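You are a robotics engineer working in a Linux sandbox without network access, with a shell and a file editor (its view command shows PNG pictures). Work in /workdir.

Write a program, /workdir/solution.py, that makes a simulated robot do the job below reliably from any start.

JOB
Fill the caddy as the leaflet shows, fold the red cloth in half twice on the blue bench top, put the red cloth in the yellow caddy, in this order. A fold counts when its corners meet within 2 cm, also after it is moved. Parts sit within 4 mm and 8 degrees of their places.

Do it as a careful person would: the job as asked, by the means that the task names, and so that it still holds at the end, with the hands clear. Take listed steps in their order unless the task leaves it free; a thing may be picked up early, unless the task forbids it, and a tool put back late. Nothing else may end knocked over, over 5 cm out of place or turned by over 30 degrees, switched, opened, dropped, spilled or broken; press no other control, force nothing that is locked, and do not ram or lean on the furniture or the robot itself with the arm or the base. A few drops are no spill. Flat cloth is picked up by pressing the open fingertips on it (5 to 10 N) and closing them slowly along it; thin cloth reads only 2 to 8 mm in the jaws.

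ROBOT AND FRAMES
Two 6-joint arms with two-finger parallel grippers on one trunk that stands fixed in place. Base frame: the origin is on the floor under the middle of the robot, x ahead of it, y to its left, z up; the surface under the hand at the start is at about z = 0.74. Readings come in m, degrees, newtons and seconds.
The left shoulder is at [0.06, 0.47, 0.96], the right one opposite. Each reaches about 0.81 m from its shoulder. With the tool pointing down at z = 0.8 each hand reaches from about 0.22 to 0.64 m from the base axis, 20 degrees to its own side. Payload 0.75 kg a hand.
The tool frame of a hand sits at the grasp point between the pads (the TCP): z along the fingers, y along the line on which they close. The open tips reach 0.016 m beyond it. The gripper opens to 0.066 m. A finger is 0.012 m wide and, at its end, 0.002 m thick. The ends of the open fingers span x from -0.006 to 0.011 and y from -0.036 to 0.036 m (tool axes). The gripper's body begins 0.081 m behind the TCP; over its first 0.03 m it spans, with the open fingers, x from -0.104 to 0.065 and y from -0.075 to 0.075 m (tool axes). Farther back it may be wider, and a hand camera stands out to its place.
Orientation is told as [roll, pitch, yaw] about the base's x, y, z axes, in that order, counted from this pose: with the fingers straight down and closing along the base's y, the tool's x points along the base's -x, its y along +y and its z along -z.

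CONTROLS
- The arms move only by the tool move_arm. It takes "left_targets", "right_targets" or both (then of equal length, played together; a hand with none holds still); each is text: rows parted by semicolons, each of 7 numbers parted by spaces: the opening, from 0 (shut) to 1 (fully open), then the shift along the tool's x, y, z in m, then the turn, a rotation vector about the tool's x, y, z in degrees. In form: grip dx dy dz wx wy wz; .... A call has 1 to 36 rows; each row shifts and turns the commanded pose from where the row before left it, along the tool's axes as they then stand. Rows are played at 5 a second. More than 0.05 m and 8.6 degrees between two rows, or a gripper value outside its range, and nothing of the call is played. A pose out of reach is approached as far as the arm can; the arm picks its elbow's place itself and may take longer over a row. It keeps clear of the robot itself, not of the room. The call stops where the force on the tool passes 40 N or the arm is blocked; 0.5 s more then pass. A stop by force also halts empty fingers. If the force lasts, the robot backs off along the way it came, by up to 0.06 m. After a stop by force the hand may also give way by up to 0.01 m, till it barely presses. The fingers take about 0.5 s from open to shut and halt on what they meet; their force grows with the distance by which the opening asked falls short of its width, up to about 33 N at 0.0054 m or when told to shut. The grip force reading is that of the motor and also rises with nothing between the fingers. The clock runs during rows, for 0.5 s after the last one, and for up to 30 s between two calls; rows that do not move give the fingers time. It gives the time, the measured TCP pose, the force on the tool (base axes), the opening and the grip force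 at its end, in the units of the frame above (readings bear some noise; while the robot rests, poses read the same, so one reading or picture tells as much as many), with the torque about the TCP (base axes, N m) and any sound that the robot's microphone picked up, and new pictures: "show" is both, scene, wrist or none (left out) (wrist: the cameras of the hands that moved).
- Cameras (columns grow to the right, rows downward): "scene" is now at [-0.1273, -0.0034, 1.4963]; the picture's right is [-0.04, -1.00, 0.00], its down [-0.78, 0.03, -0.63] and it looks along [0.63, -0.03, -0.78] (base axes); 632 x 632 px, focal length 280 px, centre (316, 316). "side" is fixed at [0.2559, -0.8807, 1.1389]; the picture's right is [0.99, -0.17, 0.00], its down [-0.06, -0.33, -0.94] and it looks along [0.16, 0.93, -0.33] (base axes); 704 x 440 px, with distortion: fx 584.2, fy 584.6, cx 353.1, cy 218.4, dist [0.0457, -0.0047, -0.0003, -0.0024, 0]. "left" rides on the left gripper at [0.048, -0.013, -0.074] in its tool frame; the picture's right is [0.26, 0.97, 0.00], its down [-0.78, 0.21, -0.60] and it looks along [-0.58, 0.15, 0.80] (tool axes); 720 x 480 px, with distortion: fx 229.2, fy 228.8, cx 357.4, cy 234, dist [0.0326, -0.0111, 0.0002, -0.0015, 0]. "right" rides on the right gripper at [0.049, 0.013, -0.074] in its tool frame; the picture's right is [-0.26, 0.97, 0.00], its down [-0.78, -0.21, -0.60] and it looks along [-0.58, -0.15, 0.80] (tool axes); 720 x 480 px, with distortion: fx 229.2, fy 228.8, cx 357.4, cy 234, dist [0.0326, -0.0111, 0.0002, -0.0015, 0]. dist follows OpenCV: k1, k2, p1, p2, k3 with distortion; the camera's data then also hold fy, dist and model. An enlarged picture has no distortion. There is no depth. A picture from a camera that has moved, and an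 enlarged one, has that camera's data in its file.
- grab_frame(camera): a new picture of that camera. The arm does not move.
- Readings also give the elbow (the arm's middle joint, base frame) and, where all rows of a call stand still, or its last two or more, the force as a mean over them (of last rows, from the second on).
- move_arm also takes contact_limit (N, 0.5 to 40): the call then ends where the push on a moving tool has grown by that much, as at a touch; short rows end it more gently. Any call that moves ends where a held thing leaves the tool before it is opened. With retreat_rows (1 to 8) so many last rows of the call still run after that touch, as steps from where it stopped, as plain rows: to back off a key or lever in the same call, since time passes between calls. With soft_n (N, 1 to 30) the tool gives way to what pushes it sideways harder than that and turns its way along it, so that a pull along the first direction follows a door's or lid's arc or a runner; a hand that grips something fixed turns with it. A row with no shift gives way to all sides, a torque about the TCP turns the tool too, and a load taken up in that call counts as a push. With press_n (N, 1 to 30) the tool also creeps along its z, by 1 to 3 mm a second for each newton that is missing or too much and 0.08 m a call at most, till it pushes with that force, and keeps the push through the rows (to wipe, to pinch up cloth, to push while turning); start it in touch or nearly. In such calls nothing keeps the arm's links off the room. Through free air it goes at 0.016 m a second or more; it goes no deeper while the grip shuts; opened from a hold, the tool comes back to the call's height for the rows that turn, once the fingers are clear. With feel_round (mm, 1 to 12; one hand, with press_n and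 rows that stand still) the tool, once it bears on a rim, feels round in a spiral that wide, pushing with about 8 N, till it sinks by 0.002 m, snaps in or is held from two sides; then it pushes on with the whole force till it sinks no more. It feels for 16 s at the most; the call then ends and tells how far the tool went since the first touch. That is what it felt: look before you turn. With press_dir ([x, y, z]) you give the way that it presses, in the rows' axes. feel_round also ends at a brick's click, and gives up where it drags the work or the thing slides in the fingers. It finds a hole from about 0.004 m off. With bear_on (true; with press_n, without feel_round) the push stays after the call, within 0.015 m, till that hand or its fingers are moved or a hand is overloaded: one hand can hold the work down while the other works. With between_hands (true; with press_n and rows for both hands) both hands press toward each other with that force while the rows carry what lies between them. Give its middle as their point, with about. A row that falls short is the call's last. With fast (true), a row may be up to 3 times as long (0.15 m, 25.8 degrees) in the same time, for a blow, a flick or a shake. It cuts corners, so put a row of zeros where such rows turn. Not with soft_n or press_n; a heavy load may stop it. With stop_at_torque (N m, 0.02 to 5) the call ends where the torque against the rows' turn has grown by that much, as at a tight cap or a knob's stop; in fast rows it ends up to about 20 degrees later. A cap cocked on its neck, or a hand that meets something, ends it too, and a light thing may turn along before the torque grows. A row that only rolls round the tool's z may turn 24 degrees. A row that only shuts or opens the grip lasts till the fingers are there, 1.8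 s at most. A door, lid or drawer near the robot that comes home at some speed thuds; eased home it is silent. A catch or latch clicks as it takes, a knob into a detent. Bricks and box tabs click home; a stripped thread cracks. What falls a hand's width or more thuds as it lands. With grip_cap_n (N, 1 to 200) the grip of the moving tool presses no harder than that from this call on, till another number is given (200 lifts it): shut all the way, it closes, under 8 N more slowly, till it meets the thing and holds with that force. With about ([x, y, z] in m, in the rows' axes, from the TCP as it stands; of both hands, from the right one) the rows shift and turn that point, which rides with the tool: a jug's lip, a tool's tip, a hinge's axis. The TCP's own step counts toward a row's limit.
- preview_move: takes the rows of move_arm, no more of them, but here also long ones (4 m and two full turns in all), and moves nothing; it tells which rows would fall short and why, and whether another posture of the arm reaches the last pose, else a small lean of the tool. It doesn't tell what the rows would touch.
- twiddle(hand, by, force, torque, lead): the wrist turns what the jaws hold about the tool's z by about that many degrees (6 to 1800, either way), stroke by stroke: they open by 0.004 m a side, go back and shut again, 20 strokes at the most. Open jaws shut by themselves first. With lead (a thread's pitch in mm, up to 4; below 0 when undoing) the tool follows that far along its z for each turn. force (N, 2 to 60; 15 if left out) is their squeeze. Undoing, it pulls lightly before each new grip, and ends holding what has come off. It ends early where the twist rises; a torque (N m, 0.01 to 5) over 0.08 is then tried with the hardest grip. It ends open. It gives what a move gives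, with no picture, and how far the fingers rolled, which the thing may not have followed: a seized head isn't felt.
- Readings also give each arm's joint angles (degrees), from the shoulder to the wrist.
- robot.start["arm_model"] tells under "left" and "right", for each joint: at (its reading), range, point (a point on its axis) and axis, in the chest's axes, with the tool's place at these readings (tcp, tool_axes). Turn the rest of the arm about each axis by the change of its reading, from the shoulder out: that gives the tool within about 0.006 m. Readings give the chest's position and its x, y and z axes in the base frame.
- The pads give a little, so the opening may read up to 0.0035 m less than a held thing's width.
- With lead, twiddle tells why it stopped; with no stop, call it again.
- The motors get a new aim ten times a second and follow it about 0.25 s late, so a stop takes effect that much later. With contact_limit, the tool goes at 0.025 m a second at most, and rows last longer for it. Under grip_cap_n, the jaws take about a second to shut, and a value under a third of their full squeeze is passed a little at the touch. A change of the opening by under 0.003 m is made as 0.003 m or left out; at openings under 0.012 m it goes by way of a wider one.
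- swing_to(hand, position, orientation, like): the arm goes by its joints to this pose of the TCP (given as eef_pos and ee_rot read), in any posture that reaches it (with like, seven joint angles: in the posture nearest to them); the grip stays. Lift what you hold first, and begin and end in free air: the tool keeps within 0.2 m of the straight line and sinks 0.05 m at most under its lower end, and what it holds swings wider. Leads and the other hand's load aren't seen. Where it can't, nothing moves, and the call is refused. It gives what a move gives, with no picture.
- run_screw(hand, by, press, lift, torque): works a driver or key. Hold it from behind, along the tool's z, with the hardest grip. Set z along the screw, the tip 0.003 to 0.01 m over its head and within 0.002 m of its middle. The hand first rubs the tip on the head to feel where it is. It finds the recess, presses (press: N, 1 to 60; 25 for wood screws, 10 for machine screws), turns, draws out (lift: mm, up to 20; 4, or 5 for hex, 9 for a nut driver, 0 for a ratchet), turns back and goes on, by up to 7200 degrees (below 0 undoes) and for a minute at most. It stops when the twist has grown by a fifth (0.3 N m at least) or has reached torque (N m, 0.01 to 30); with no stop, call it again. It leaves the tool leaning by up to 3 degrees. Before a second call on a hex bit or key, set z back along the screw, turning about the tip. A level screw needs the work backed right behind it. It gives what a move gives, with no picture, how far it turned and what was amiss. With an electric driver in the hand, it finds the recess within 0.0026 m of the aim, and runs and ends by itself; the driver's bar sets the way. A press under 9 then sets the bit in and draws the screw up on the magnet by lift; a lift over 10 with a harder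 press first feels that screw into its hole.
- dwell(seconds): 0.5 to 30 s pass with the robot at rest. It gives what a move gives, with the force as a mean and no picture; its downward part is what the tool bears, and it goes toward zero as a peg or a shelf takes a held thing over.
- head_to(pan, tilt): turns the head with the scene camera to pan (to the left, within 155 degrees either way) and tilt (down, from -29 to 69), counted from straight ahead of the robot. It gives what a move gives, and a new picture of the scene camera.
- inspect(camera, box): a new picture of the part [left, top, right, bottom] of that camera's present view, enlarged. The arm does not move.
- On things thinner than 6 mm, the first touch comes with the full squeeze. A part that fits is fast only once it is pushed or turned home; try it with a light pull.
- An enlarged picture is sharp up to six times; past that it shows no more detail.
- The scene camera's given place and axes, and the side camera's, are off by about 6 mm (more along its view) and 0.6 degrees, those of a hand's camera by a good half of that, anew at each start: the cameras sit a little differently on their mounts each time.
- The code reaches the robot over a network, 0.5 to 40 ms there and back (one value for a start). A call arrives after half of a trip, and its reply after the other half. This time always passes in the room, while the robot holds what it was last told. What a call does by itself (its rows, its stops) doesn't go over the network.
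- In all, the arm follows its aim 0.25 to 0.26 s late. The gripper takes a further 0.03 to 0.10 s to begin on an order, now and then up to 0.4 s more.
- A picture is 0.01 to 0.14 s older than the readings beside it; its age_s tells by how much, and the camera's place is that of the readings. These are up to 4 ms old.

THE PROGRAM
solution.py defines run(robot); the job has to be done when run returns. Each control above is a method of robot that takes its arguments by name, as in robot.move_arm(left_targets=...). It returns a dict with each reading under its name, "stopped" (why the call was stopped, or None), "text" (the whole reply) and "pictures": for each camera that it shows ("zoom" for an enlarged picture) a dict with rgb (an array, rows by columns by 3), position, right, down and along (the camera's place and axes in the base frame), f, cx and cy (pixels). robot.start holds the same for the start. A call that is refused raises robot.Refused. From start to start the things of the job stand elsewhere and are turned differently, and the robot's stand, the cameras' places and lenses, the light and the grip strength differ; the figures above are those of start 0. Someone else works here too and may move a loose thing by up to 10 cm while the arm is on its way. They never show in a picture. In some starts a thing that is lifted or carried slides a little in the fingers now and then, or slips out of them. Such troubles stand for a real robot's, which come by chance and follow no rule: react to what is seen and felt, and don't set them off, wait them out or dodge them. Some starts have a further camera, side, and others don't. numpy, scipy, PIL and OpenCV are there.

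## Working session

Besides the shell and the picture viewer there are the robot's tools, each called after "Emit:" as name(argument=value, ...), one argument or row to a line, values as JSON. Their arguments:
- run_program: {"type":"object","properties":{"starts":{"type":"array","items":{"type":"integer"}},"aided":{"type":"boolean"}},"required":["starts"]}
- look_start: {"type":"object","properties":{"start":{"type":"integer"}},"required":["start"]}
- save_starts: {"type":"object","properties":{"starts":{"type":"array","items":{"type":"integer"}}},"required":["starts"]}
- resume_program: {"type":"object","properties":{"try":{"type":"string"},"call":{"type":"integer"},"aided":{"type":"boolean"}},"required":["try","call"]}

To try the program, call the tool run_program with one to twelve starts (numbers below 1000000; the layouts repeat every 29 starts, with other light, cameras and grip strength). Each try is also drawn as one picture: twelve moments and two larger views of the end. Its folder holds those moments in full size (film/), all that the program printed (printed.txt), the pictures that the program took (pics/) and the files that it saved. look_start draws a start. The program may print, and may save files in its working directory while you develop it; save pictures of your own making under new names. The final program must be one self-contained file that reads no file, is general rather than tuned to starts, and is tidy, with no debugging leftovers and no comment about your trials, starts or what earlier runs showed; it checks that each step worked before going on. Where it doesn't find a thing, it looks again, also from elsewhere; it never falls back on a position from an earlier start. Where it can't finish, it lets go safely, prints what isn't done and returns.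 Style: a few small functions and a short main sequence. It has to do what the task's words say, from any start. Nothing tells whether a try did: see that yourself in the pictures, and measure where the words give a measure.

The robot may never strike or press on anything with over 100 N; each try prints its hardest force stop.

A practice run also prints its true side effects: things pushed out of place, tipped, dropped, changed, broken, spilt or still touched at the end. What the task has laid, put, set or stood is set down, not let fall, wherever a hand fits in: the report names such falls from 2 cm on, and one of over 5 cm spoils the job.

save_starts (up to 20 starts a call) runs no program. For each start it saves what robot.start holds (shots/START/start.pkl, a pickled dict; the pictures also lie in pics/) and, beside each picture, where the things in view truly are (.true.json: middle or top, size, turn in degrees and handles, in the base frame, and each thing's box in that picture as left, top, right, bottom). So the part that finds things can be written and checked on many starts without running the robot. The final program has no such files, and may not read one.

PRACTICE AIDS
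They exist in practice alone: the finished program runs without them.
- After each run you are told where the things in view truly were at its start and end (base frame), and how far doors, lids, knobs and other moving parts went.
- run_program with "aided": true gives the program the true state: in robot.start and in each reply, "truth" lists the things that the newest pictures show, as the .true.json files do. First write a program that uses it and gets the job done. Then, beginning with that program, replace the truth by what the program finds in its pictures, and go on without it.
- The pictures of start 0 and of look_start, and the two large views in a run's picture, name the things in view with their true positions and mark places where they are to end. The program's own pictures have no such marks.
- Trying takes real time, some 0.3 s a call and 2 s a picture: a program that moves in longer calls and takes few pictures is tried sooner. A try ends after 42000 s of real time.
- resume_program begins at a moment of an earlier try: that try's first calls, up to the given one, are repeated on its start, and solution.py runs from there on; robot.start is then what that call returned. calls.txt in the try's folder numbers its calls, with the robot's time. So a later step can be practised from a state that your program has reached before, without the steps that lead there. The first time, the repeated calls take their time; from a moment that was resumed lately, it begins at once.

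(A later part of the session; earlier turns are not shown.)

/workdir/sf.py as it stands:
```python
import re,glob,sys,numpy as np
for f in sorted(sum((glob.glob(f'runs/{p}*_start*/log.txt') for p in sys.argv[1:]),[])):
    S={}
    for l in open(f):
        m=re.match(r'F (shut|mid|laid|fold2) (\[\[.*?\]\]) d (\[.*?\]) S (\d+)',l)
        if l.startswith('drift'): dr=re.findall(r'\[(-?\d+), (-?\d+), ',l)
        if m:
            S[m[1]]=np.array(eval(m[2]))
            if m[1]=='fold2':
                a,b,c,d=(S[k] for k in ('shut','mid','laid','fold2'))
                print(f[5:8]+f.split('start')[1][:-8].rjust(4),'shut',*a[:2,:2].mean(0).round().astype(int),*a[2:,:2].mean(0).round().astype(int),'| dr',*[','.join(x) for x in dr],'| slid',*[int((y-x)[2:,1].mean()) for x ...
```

```bash
cd /workdir && wc -l src/*.py && cat src/f_fold.py
```

```text
   114 src/a_base.py
   118 src/b_item.py
   276 src/b_view.py
   378 src/c_arm.py
   304 src/d_fill.py
    24 src/e1.py
    11 src/e10.py
     6 src/e11.py
    12 src/e12.py
     7 src/e13.py
    14 src/e14.py
    15 src/e15.py
    23 src/e16.py
     5 src/e17.py
     5 src/e18.py
    35 src/e19.py
    23 src/e2.py
    23 src/e20.py
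     6 src/e21.py
     6 src/e22.py
     6 src/e23.py
     6 src/e24.py
    29 src/e3.py
    22 src/e4.py
    41 src/e5.py
    40 src/e6.py
    16 src/e7.py
    20 src/e8.py
    32 src/e9.py
   110 src/e_haul.py
   374 src/f_fold.py
     7 src/g1.py
     7 src/g2.py
    12 src/g3.py
   100 src/g_main.py
    13 src/h1.py
    43 src/h2.py
    35 src/h3.py
    30 src/h4.py
    14 src/h5.py
    25 src/i1.py
     1 src/i2.py
    34 src/j1.py
     8 src/j2.py
    41 src/j3.py
    30 src/j4.py
    15 src/k1.py
    26 src/k2.py
    29 src/p_cloth.py
    52 src/q_cloth.py
     4 src/r1.py
     4 src/r2.py
     6 src/r3.py
     5 src/r4.py
    40 src/s_cloth.py
   117 src/t_cloth.py
    43 src/u_cloth.py
    31 src/v_cloth.py
    73 src/vis0.py
    82 src/w_cloth.py
   162 src/x_cloth.py
    64 src/x_dev.py
    51 src/x_dev2.py
     9 src/x_resume.py
    63 src/xlib.py
    53 src/y_cloth.py
    54 src/z_cloth.py
  3484 total
# ---------------------------------------------------------------- handling the cloth

EX, EY = np.eye(3)[:2]
CREASE = 0.023                      # how much cloth stands above the fingertips in a pinch
CLEARANCE = 0.0105                  # between the bench's edge and fingertips that grip what hangs over it


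def box_round(points, margin):
    return list(itertools.product(*zip(np.min(points, 0) - margin, np.max(points, 0) + margin)))


def see_cloth(cell):
    """The cloth in an enlarged scene picture, with the arms aside."""
    cell.clear()
    view = cell.scene(box_round(Cloth(cell.turn_head(20)).outline, 0.04))
    cloth_truth(cell,'see',Cloth(view)) #DEV
    return Cloth(view)


def hover(arm, pose, cloth):
    """Go over a pose on the cloth, and measure the hand's place on the cloth's outline."""
    arm.swing(arm.eased(shifted(pose, UP * 0.13)))
    arm.jaws(1)
    view = arm.look()
    eye, information, met = cloth.fit(view)
    print('sight',arm.side,met.sum(),len(met),(gap(arm.eye(),eye)*U).round(1),cloth.shows(view)) #DEV
    if met.sum() >= 25 and norm(gap(view.pose, eye)[:3]) < 0.025:
        arm.doubt[[12, 13], [12, 13]] += 0.003 ** 2
        arm.learn_eye(eye, information)
    elif not cloth.shows(view):
        raise Trouble("the cloth isn't where it was")


def align(arm, pose, cloth, point, *ways):
    """Look closely at the cloth's sides that lie these ways from a point on it, with the hand turned as in
    the pose, and correct the arm's place by them."""
    rims = np.array([cloth.rim(point, way) for way in ways])
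    over = arm.eased(frame(pose[:3, :3], rims.mean(0) + UP * 0.06) @ frame(origin=(-0.035, 0, 0)) @ inv(TIP))
    arm.swing(arm.eased(shifted(over, UP * 0.07)))
    arm.jaws(0)
    arm.move(over)
    seen = Cloth(arm.look(box_round(rims, np.array([0.04, 0.04, 0]))))
    shift = sum(rim - seen.rim(rim - way * 0.022, way) for rim, way in zip(rims, ways))
    print('align',mm(shift)) #DEV
    if norm(shift) > 0.02:
        raise Trouble("the cloth isn't where it was")
    arm.errors = arm.errors + np.r_[np.zeros(12), shift, 0]
    arm.jaws(1)


def rise(arm):
    """Take the push off the bench and go up."""
    arm.cell.play({arm: [(shifted(arm.aim, UP * lift), arm.grip) for lift in (0.02, 0.04)]})
    arm.move(arm.eased(shifted(arm.hand(), UP * 0.1)))


def slide(arm, cloth, start, *goals):
    """Press the open fingertips on the cloth and slide it along the bench."""
    hover(arm, start, cloth)
    arm.press(start, 4)
    arm.move(*goals, step=0.015, press_n=7)
    say(arm,'slid',goals[-1]) #DEV
    rise(arm)


def clench(cell, arms):
    """Shut the fingers on cloth; where they halt with a weak grip, shut them anew."""
    cell.play({arm: [(arm.aim, 0)] for arm in arms}, grip_cap_n=200)
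    for slack in (0.03, 0.05, 0.015, 0.08):
        weak = [arm for arm in arms if arm.reading("gripper_force") < 14]
        if weak:
            print('FIRM',[(a.reading('finger_gap'),a.reading('gripper_force')) for a in weak]) #DEV
            cell.play({arm: [(arm.aim, arm.reading("finger_gap") / 0.066 + slack), (arm.aim, 0)] for arm in weak})


def slip_out(arm, way):
    """Let go of cloth that lies on the lower finger: that one stays, then slides out along a way."""
    across = arm.hand()[:3, 1] * np.sign(arm.hand()[2, 1])
    arm.cell.play({arm: [(shifted(arm.aim, across * 0.033 * x), x) for x in (0.2, 0.3, 0.4)]})
    hand = arm.hand()
    arm.move(*(arm.eased(shifted(hand, way * out + UP * up)) for out, up in ((0.035, 0.004), (0.055, 0.03), (0.06, 0.12))),
             step=0.015)


# ---------------------------------------------------------------- the first fold

def pinch_pose(arm, point, yaw, most):
    """The pose for a pinch that leans no more than the arm needs; None if that is more than `most` degrees."""
    poses = (tip_pose(point, yaw, tilt) for tilt in rad(np.arange(6, most, 2)))
    return next((pose for pose in poses if arm.stretch(pose) < 0.572), None)


def right_limit(cell):
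    """The y to which the cloth is brought for the right hand, which has to stay clear of the filled caddy."""
    tall = max(seat(cell.caddy, part)[1, 3] for part in PARTS)
    return max(0.0, caddy_corners(cell.caddy)[:, 1].max() + 0.04, tall + 0.13)


def fold_place(cell, cloth):
    """Where the middle of the cloth is to lie, so that both hands reach it."""
    return np.array([np.clip(cloth.middle[0] - 0.02, 0.395, 0.41), right_limit(cell) + cloth.width / 2, BENCH + 0.001])


def draw_near(cell, cloth):
    """Slide the flat cloth by its right edge to where the right hand reaches it."""
    start = cloth.rim(cloth.middle, -cloth.leftward) + cloth.leftward * 0.03 - UP * 0.001
    goal = fold_place(cell, cloth) - EY * (cloth.width / 2 - 0.03)
    slide(cell.left, cloth, tip_pose(start, heading(-cloth.leftward)), tip_pose(goal, -np.pi / 2))


def middle_poses(cell, cloth, most):
    """For each hand, its pose for a pinch at its end of the cloth's middle line; None if out of reach."""
    poses = {}
    for arm, near, far, side in ((cell.left, 0, 3, 1), (cell.right, 1, 2, -1)):
        outward, farward = cloth.leftward * side, unit(cloth.corners[far] - cloth.corners[near])
        point = cloth.corners[[near, far]].mean(0) - outward * 0.036
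        point = (cloth.rim(point, farward) + cloth.rim(point, -farward)) / 2
        poses[arm] = pinch_pose(arm, cloth.rim(point, outward) - outward * 0.01 - UP * 0.001, heading(-outward), most)
    return poses


def nip(cell, poses):
    """Press the open fingertips on the cloth and close them slowly along it."""
    light = {}
    for arm, pose in poses.items():
        arm.jaws(0.85, grip_cap_n=200)
        light[arm] = arm.press(pose, 8)
    A=ab(cell,poses) #DEV
    cell.play({arm: [(shifted(arm.aim, -UP * 0.0002 * (i % 2)), x) for i, x in enumerate(np.linspace(0.785, 0.18, 10))]
               for arm in poses})
    cell.play({arm: [(light[arm], 0.18), (shifted(light[arm], UP * 0.0005), 0.18)] for arm in poses})
    clench(cell, poses)
    pinch_note(cell,poses,A) #DEV


def pinched_evenly(cell, cloth, depth):
    """Whether both hands hold cloth, and have drawn the near corners in by no more than a finger's travel."""
    view = cell.scene(box_round(cloth.outline, 0.04))
    drawn = [(cloth.corner(near, view) - cloth.corners[3 - near]) @ cloth.ahead + depth for near in (0, 1)]
    print('drawn',mm(drawn)) #DEV
    return max(drawn) < 0.034 and min(arm.reading("finger_gap") for arm in cell.arms) >= 0.0017


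def smooth(cell, depth):
    """Undo the pinch: the fingers open along the cloth, and a ridge that is left is drawn out by the far half."""
    cell.play({arm: [(shifted(arm.loaded(arm.aim, -UP * 6), UP * 0.0002 * (i % 2)), x)
                     for i, x in enumerate(np.linspace(0, 1, 12))] for arm in cell.arms})
    for arm in cell.arms:
        rise(arm)
    cloth = see_cloth(cell)
    ridge = depth - cloth.sides.min()
    if ridge > 0.012:
        point = cloth.middle + cloth.ahead * 0.075 + cloth.leftward * 0.06 * np.sign(cloth.sides[1] - cloth.sides[0])
        arm, way = min(cell.arms, key=lambda arm: norm(point - arm.shoulder)), cloth.ahead * (ridge + 0.012)
        goal = arm.eased(tip_pose(point + way, heading(way)))
        slide(arm, cloth, shifted(goal, -way), goal)


def lay_in_half(cell, cloth, poses):
    """Lift the cloth by its middle line, so that it hangs in two halves, and draw it over the bench toward the robot."""
    left, right = ((pose @ TIP)[:3, 3] for pose in poses.values())
    start = frame(turn(UP * heading(np.cross(left - right, UP))), (left + right) / 2)
    half = cloth.depth / 2
    hang, goal = half - CREASE, frame(origin=(0.335, *fold_place(cell, cloth)[1:]))
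    rolls = {cell.left: rad(30), cell.right: rad(45)}

    def go(*stops):
        cell.move({arm: [arm.eased(line @ nudge([x, 0, z, 0, -rolls[arm] * roll, 0]) @ inv(start) @ poses[arm])
                         for line, x, z, roll in stops] for arm in poses}, step=0.02)

    for height in (0.02, half / 2, half + 0.02):
        go((start, 0, height, 0))
    for x, roll in ((0.085, 0), (0.145, 0.55), (0.2, 1)):
        go((goal, x, half + 0.02, roll))
    lnote(cell,'hang') #DEV
    go(*((goal, x, hang * height, roll) for x, height, roll in
         ((0.2, 1.08, 1), (0.165, 0.94, 1), (0.125, 0.82, 0.8), (0.088, 0.63, 0.65), (0.054, 0.41, 0.5),
          (0.024, 0.2, 0.4), (0, 0.063, 0.33))))
    lnote(cell,'down') #DEV
    cell.play({arm: [(arm.aim, 0.25), (arm.aim, 0.45)] for arm in poses})
    go((goal, -0.04, 0.012, 0.33), (goal, -0.045, 0.04, 0.33), (goal, -0.04, 0.13, 0.33))


def first_fold(cell, depth):
    """Fold the far half of the cloth, which is that deep, on the near half."""
    most = 23
    for _ in range(8):
        cloth = see_cloth(cell)
        poses = middle_poses(cell, cloth, most)
        if any(pose is None for pose in poses.values()):
            draw_near(cell, cloth)
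            most += 10
            continue
        for arm, pose in poses.items():
            hover(arm, pose, cloth)
        cell.cloth=cloth #DEV
        nip(cell, poses)
        if pinched_evenly(cell, cloth, depth):
            return lay_in_half(cell, cloth, poses)
        smooth(cell, depth)
    raise Trouble("the fingers don't get hold of the cloth's middle")


# ---------------------------------------------------------------- gripping the cloth at the bench's edge

# Where and how the left hand grips: its x on the bench's edge and its yaw and roll; how far the cloth hangs over; the
# left and right corner of its open side, and how far ahead of that side the grip is; from where the lower finger comes in;
# the least thickness of all the layers.
EdgeGrip = collections.namedtuple("EdgeGrip", "x yaw roll overhang corners inset outward least")
END_GRIP = EdgeGrip(0.39, 0, rad(-38), 0.034, (3, 2), -0.06, (0, 0.033, 0), 0.0018)
CORNER_GRIP = EdgeGrip(0.375, rad(45), rad(-57), 0.038, (0, 1), 0.028, (-0.052, 0.019, 0), 0.003)


class Brink:
    """The bench's left edge, over which the folded cloth is slid so that a finger gets under it."""

    def __init__(self, cell, grip):
        """Measure the cloth while it lies flat; find the edge, and feel for it with the hand turned as it will grip."""
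        self.cell, self.arm, self.grip, cloth = cell, cell.left, grip, see_cloth(cell)
        self.axes = tip_pose(np.zeros(3), grip.yaw, 0, grip.roll)[:3, :3]
        left, right = map(cloth.corner, grip.corners)
        self.length = norm(left - right)
        self.offset = inv(self.anchor(cloth)) @ on_bench(left, heading(left - right) - np.pi / 2)
        xs, start = np.arange(grip.x - 0.06, grip.x + 0.1, 0.004), cloth.outline[:, 1].max()
        ys = find_brink(cell.scene(), xs, np.arange(start - 0.06, 1.1, 0.001)) + np.arange(-0.03, 0.03, 0.001)
        self.y = find_brink(cell.scene([(xs[0], ys[0], BENCH), (xs[-1], ys[-1], BENCH)]), xs, ys)
        print('brink',round(self.y,4)) #DEV
        self.errors = self.feel()

    def anchor(self, cloth):
        """What hangs over droops, so the cloth's place is measured at its right corner."""
        return cloth.side_frame(self.grip.corners[1], self.length - 0.05)

    def feel(self):
        """Touch the bench's top and its side with shut fingers. Gives the arm's errors there."""
        arm, x = self.arm, self.grip.x
        top, side = (frame(self.axes, point - way * (np.abs(way @ self.axes[:, :2]) @ [0.006, 0.002])) @ inv(TIP)
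                     for way, point in ((-UP, (x, self.y - 0.025, BENCH)), (-EY, (x, self.y, BENCH - 0.012))))
        arm.swing(arm.eased(shifted(top, UP * 0.1)))
        arm.jaws(0)
        arm.doubt[[13, 14], [13, 14]] += 0.005 ** 2
        self.cell.play({arm: [(arm.press(top, 4), 0)]})
        arm.move(shifted(top, UP * 0.02), shifted(side, EY * 0.021 + UP * 0.032), step=0.02)
        try:
            arm.move(shifted(side, EY * 0.021), step=0.01)
        except Trouble:
            arm.errors[13] -= 0.012     # the fingers have come down on the top
            raise
        self.cell.play({arm: [(shifted(arm.press(side, 2, -EY), EY * 0.012), 0)]})
        say(arm,'off',shifted(side,EY*.012)) #DEV
        arm.move(arm.eased(shifted(side, EY * 0.012 + UP * 0.12)), step=0.02)
        arm.jaws(1)
        return arm.errors

    def slide_out(self):
        """Slide the cloth till its left side hangs over. Gives the cloth and a frame at its left corner."""
        goal = on_bench((self.grip.x - self.grip.inset, self.y + self.grip.overhang))
        for slack in np.linspace(1, 1.8, 5):
            cloth = see_cloth(self.cell)
            corner = self.anchor(cloth) @ self.offset
            print('edge',(gap(goal,corner)*U).round(1)[[0,1,5]],round(self.length,3)); inF(self.cell,'edge',corner) #DEV
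            miss = gap(corner, goal)[[0, 1, 5]]
            if np.all(np.abs(miss) / (0.02, 0.004, rad(4)) < slack):
                return cloth, corner
            lead = self.grip.overhang + 0.03 if miss[1] > 0 else self.length - 0.04     # pushed cloth would buckle
            touch = tip_pose((apply(inv(corner), cloth.middle)[0], -lead, 0.003), -np.pi / 2)
            slide(self.arm, cloth, corner @ touch, shifted(goal @ touch, EY * 0.0025 * np.sign(miss[1])))
        raise Trouble("the cloth doesn't slide to the bench's edge")

    def tab(self, corner):
        """How much of the overhanging cloth comes between the fingers."""
        return apply(corner, EX * self.grip.inset)[1] - self.y - CLEARANCE

    def take(self, cloth, corner):
        """Grip all the overhanging layers from above and below. The lower finger rises as the jaws close,
        and keeps off the bench while it could catch under its top."""
        arm, inset, outward = self.arm, self.grip.inset, corner[:3, :3] @ self.grip.outward
        shut = corner @ frame(self.axes, (inset, -self.tab(corner), 0)) @ inv(TIP)

        def opened(back, height, opening):
            lower = outward * back + UP * height + EY * np.interp(height, (-0.028, -0.02), (0.0045, 0))
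            return shifted(shut, lower + shut[:3, 1] * np.sign(shut[2, 1]) * opening / 2)

        arm.errors, under = self.errors, 0.015 - 0.066 * abs(shut[2, 1])
        align(arm, shut, cloth, apply(corner, (inset, -self.grip.overhang - 0.025, 0.002)), -corner[:3, 0] * np.sign(inset))
        arm.move(arm.eased(opened(1, 0.03, 0.066)), arm.eased(opened(1, under, 0.066)), step=0.02)
        try:
            arm.move(opened(0, under, 0.066), step=0.015)
            arm.settle(opened(0, under, 0.066), 0.002, 2)
            say(arm,'under',opened(0, under, 0.066)) #DEV
            stages = np.linspace((under, 0.066), (0.002, 0.016), 9)[1:]
            self.cell.play({arm: list(zip(arm.aims([opened(0, *stage) for stage in stages]), stages[:, 1] / 0.066))})
            clench(self.cell, [arm])
            say(arm,'shut',opened(0,.002,.016)); inF(self.cell,'shut',corner,1); intool(arm) #DEV
            if arm.reading("finger_gap") < self.grip.least:
                raise Trouble("the fingers haven't got all the layers of the cloth")
        except Trouble:
            arm.grip = 1
            arm.move(opened(0, under, 0.066), *(arm.eased(opened(1, height, 0.066)) for height in (under, 0.03)), step=0.015)
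            raise


# ---------------------------------------------------------------- the second fold

def second_fold(cell, brink):
    """Take the left end of the once folded cloth by its faces and lay it over on the right end."""
    arm, inset, length, (cloth, strip) = cell.left, brink.grip.inset, brink.length, brink.slide_out()
    radius = length / 2 - brink.tab(strip)

    def over(across, height, roll, drift=np.zeros(3)):
        point = (inset, -length / 2 - across * radius, height * radius)
        return arm.eased(shifted(strip @ tip_pose(point, 0, 0, rad(roll)), drift))

    def moved():
        return cloth.corner(1, cell.scene(box_round(cloth.corners[1:2], 0.05))) - cloth.corner(1)

    align(arm, over(1, 0, 45), cloth, apply(strip, (-0.035, 0.035 - length, 0.002)), strip[:3, 0], -strip[:3, 1])
    landing = arm.errors
    arm.move(shifted(arm.hand(), UP * 0.07))
    brink.take(cloth, strip)
    drawn_in = moved() * [-1, 1, 0]     # by the closing fingers
    arm.move(over(-0.97, 0.08, -38), over(-0.88, 0.22, -38), over(-0.6, 0.42, -20), over(-0.3, 0.48, 5), over(0, 0.48, 30), step=0.02)
    print('switch',(gap(arm.hand(),arm.hand(None,landing))*U).round(1)) #DEV
    arm.errors = landing
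    arm.move(over(0.3, 0.44, 45), over(0.55, 0.38, 45), over(0.75, 0.3, 45), step=0.02)
    offset = drawn_in * (norm(drawn_in) > 0.004) + strip[:3, :3] @ [0.003, 0.0015, 0]
    for across, height in ((0.88, 0.22), (0.96, 0.16), (1, 0.09), (1, 0.09)):
        goal = over(across, height, 45, moved() + offset)
        print('drift',mm(drawn_in),mm((goal-over(across,height,45))[:3,3]),round(length,3)); across<.9 and inF(cell,'mid',strip) #DEV
        arm.move(goal, step=0.015)
    arm.settle(goal, 0.002, 2)
    say(arm,'laid',goal); inF(cell,'laid',strip,1) #DEV
    slip_out(arm, -strip[:3, 1])
    arm.park(); inF(cell,'fold2',strip,1) #DEV


# ---------------------------------------------------------------- putting the cloth in the caddy

def turn_cloth(cell):
    """Turn the twice folded cloth round on the spot, so that its open corner becomes the near left one."""
    cloth = see_cloth(cell)
    middle = cloth.middle + UP * 0.003
    slide(cell.left, cloth, tip_pose(middle, heading(cloth.leftward)),
          *(tip_pose((0.42, *middle[1:]), yaw) for yaw in (0, -np.pi / 2)))


def lay_in(cell, brink, errors):
    """Lift the folded cloth by its open corner, let it hang, and lay it out in the bay, where the arm has these errors."""
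    arm, (cloth, packet) = cell.left, brink.slide_out()
    size = np.array([cloth.depth, -brink.length, 0])
    brink.take(cloth, packet)
    held = inv(packet) @ arm.hand() @ TIP
    way, length = unit((size - held[:3, 3]) * [1, 1, 0]), norm((size - held[:3, 3])[:2]) - 0.008

    def over(corner, onward, height, lean=-29):
        axes = turn(np.cross(way, UP) * rad(lean)) @ held[:3, :3]
        return arm.eased(corner @ frame(axes, held[:3, 3] * [1, 1, 0] + (way * onward + UP * height) * length) @ inv(TIP))

    arm.move(*(over(packet, *stop) for stop in ((0, 0.05, 0), (0.085, 0.25, -5), (0.25, 0.55, -13), (0.47, 0.8, -20),
                                                 (0.68, 0.97, -26), (0.76, 1.2))), step=0.02)
    cloth_truth(cell,'hang',pic=True); intool(arm) #DEV
    overview(cell)
    arm.errors = errors
    place = cell.caddy @ frame(origin=BAY + (0.009, -0.006, 0) - size / 2)
    if V.get('bench'): place=on_bench((.45,.12))@frame(origin=-size/2) #DEV
    arm.move(shifted(over(packet, 0.76, 1.55), -EY * 0.1), over(place, 0.3, 1.55), over(place, 0.8, 1.45),
             over(place, 0.82, 1.1))
    cloth_truth(cell,'over',pic=True,F=place) #DEV
    arm.move(*(over(place, onward, height) for onward, height in
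               ((0.8, 0.98), (0.72, 0.9), (0.55, 0.72), (0.33, 0.5), (0.13, 0.27), (0, 0.07))), step=0.015)
    say(arm,'laid',over(place,0,.07)); cloth_truth(cell,'laid',pic=True,F=place) #DEV
    slip_out(arm, -place[:3, :3] @ way)
    arm.park(); cloth_truth(cell,'in',pic=True,F=place) #DEV
```

```bash
cd /workdir && cat src/g_main.py strip.py mkf.sh
```

```text
# ---------------------------------------------------------------- the job

def withdraw(cell):
    """Let go safely: what a hand holds is lowered first."""
    for arm in cell.arms:
        with contextlib.suppress(Trouble, cell.robot.Refused):
            drop = (arm.tip() if arm.held is None else (arm.hand() @ arm.held)[:3, 3])[2] - BENCH - 0.01
            if arm.grip == 0 and arm.reading("finger_gap") > 0.001 and drop > 0.01:
                arm.move(arm.eased(shifted(arm.hand(), -UP * drop)), contact_limit=15)
        with contextlib.suppress(Trouble, cell.robot.Refused):
            arm.held = None
            arm.jaws(max(arm.grip, 0.7))
            if arm.tip()[2] < BENCH + 0.15:
                rise(arm)


def persist(cell, step, *arguments, till=None):
    """Take a step with the cloth, and anew after a mishap; `till` looks whether it has worked."""
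    for _ in range(3):
        try:
            outcome = step(cell, *arguments)
            if till is None:
                return outcome
        except Trouble as trouble:
            print(f"{trouble}; trying again")
            withdraw(cell)
        if till and till():
            return
    raise Trouble(f"the step '{step.__name__.replace('_', ' ')}' doesn't work")


def halved(cell, size, side):
    """Whether the cloth, which had that depth and width, is now half as long on one side."""
    cloth = see_cloth(cell)
    seen = np.array([cloth.depth, cloth.width])
    if np.abs(seen - size / (1 + np.eye(2)[side])).max() < 0.035:
        return True
    if np.abs(seen - size).max() < 0.045:
        return False
    raise Trouble("the cloth is out of shape")


def in_bay(cell):
    """Whether the cloth lies in the caddy's bay."""
    cloth = see_cloth(cell)
    cloth_truth(cell,'bay',F=cell.caddy@frame(origin=BAY)) #DEV
    return norm((apply(inv(cell.caddy), cloth.middle) - BAY)[:2]) < 0.07


def fold(cell):
    flat = see_cloth(cell)
    size = np.array([flat.depth, flat.width])
    persist(cell, first_fold, flat.depth, till=lambda: halved(cell, size, 0))
    cell.more=dict(size=size); save(cell,'fold1') #DEV
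    persist(cell, second_fold, persist(cell, Brink, END_GRIP), till=lambda: halved(cell, size / (2, 1), 1))


def put_away(cell):
    """Slide the caddy within the left hand's reach, lay the cloth in it, and slide it back."""
    overview(cell)
    home = cell.caddy
    haul(cell, BERTHS, 0.018)
    try:
        cell.left.doubt[range(12, 15), range(12, 15)] += 0.008 ** 2
        calibrate(cell.left)
        errors = cell.left.errors
        persist(cell, turn_cloth)
        cell.more=dict(home=home,errors=errors); save(cell,'turned') #DEV
        persist(cell, lay_in, persist(cell, Brink, CORNER_GRIP), errors, till=lambda: in_bay(cell))
        save(cell,'laid') #DEV
    finally:
        withdraw(cell)
        haul(cell, [home], 0.026)


def check(cell):
    missing = [part.name for part in PARTS if not seated(cell, part)] + ["cloth"] * (not in_bay(cell))
    if missing:
        raise Trouble(f"not seen in the caddy: {', '.join(missing)}")


def run(robot):
    cell = Cell(robot)
    todo = {"fill the caddy": fill, "fold the cloth": fold, "put the cloth in the caddy": put_away, "check it all": check}
    try:
        _note(robot.start) #DEV
        survey(cell)
        if TRUTH: cell.G=to_scene(cell) #DEV
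        for arm in cell.arms:
            calibrate(arm)
            arm.park()
        for name, step in list(todo.items()):
            step(cell)
            del todo[name]
            save(cell,step.__name__) #DEV
        print("The job is done.")
    except Exception as trouble:
        import traceback; print(traceback.format_exc()[-900:]) #DEV
        withdraw(cell)
        print(f"Stopped, because {trouble}. Not done: {', '.join(todo)}.")
# strip.py: build the final, self-contained solution.py
import re,subprocess
s=''.join(open(f'/workdir/src/{n}.py').read().rstrip('\n')+'\n\n\n' for n in 'a_base b_view b_item c_arm d_fill e_haul f_fold g_main'.split())
s='\n'.join(l for l in s.split('\n') if '#DEV' not in l).rstrip('\n')+'\n'
open('/workdir/solution.py','w').write(s); compile(s,'s','exec')
print(len(s.split('\n')),'lines; longest',max(map(len,s.split('\n'))),'; leftovers',re.findall(r"\b(?:V\[|TRUTH|keep\(|say\(|mm\()",s))
#!/bin/bash
/workdir/mk.sh d_fill e_haul f_fold x_dev x_dev2 g_main x_resume
```

```bash
cd /workdir && python3 sf.py 121; python3 st.py 121; grep -h drift runs/121_start{188,204,209,225}/log.txt
```

```text
121 188 shut -6 -14 -2 -378 | dr 2,8 4,11 | slid 0 -12 2 | z 57 48 26 16 | top -351 -377 | d [0, 10] S 19
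121 201 shut 0 -10 2 -388 | dr 0,0 2,1 | slid 0 -1 1 | z 63 44 32 11 | top -378 -385 | d [-5, 2] S 12
121 203 shut -12 -6 -7 -384 | dr -1,2 3,2 | slid 0 -2 2 | z 50 44 18 11 | top -380 -379 | d [-2, 5] S 14
121 204 shut -18 -28 -12 -403 | dr 0,0 -13,-1 | slid 0 -2 0 | z 66 48 24 11 | top -407 -411 | d [-18, -6] S 29
121 209 shut -8 -4 -4 -380 | dr 1,3 1,5 | slid 0 0 2 | z 59 42 23 14 | top -383 -384 | d [0, -5] S 18
121 212 shut 0 -5 2 -382 | dr -1,3 3,4 | slid 0 -1 0 | z 61 39 30 23 | top -382 -387 | d [-2, -4] S 14
121 213 shut -9 -16 -3 -394 | dr -1,1 2,2 | slid 0 -1 0 | z 57 47 29 14 | top -388 -395 | d [-5, 1] S 12
121 214 shut -6 -11 -4 -387 | dr 0,0 3,0 | slid 0 -1 0 | z 64 41 29 11 | top -377 -382 | d [0, 6] S 15
121 216 shut -5 -4 -2 -381 | dr -1,0 4,0 | slid 0 -1 0 | z 69 45 35 16 | top -375 -382 | d [1, 0] S 14
121 223 shut 6 -8 6 -384 | dr 0,0 1,1 | slid 0 -1 2 | z 56 44 23 15 | top -383 -382 | d [-1, 1] S 9
121 224 shut 0 -6 1 -382 | dr -1,2 0,4 | slid 0 0 3 | z 59 42 27 20 | top -385 -384 | d [-2, -5] S 16
121 225 shut -8 -6 -6 -382 | dr 0,5 4,6 | slid 0 -7 2 | z 63 44 27 18 | top -387 -389 | d [-2, -2] S 14
121:188 f19:-12,-2 -13,-2 -19,-3 | t19:-12,-2 -12,-4 -19,-3 | i20:-10,-2 -13,-2 -19,-6 | e20:-9,-0 -13,0 -19,-4
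121:201 f12:-11,-1 -4,-8 -11,-3 | t12:-10,-1 -4,-9 -10,-4 | i10:-10,0 -2,3 -6,-1 | e12:-12,3 -2,3 -6,-0
121:203 f14:-11,-3 -7,-5 -14,-3 | t14:-9,-2 -8,-6 -13,-4 | i14:-7,-1 -9,0 -14,-3 | e16:-6,1 -13,4 -16,-2
121:204 f29:-17,-4 3,-25 -5,-14 | t32:-17,-3 1,-28 -4,-16 | i30:-18,-2 -4,-25 -5,-18 | e29:-18,-0 -4,-25 -6,-18
121:209 f18:-14,1 2,-1 -6,2 | t18:-14,1 2,-3 -6,0 | i19:-16,1 2,0 -8,2 | e21:-19,4 0,1 -9,1
121:212 f14:-12,-1 1,-3 -4,-0 | t15:-12,-1 1,-4 -4,-1 | i15:-13,2 1,-3 -5,-1 | e15:-12,3 1,-2 -5,-0
121:213 f12:-12,-1 -3,-7 -10,-4 | t12:-11,-1 -3,-7 -9,-4 | i13:-9,1 0,-2 -6,-5 | e15:-12,3 1,-2 -6,-4
121:214 f15:-8,-5 -5,-4 -15,-0 | t15:-8,-4 -6,-5 -15,-1 | i14:-8,-3 -5,-2 -13,-3 | e14:-8,-3 -5,-2 -13,-2
121:216 f14:-13,5 -2,3 -11,5 | t15:-14,6 -4,3 -12,4 | i14:-12,7 -3,6 -9,3 | e14:-13,6 -4,6 -10,3
121:223 f9:-9,-2 -2,-2 -9,-3 | t9:-9,-0 -3,-3 -9,-4 | i9:-8,2 -1,-2 -8,-4 | e10:-10,3 -4,-1 -9,-4
121:224 f16:-12,-1 2,-1 -4,-3 | t15:-12,1 2,-1 -4,-2 | i11:-8,2 1,-1 -3,-3 | e10:-9,3 -1,1 -4,-2
121:225 f14:-13,1 0,-1 -9,-0 | t14:-13,3 -1,-2 -9,-0 | i11:-11,3 -2,-1 -11,-0 | e12:-10,3 -3,0 -12,-0
drift [2, 8, 0] [3, 18, 0] 0.391
drift [2, 8, 0] [3, 18, 0] 0.391
drift [2, 8, 0] [3, 18, 0] 0.391
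drift [2, 8, 0] [4, 11, 0] 0.391
drift [0, 0, 0] [1, 2, 0] 0.398
drift [0, 0, 0] [-8, -1, 0] 0.398
drift [0, 0, 0] [-9, -1, 0] 0.398
drift [0, 0, 0] [-13, -1, 0] 0.398
drift [1, 3, 0] [1, 5, 0] 0.39
drift [1, 3, 0] [1, 5, 0] 0.39
drift [1, 3, 0] [1, 5, 0] 0.39
drift [1, 3, 0] [1, 5, 0] 0.39
drift [0, 5, 0] [3, 10, 0] 0.394
drift [0, 5, 0] [3, 10, 0] 0.394
drift [0, 5, 0] [3, 10, 0] 0.394
drift [0, 5, 0] [4, 6, 0] 0.394
```

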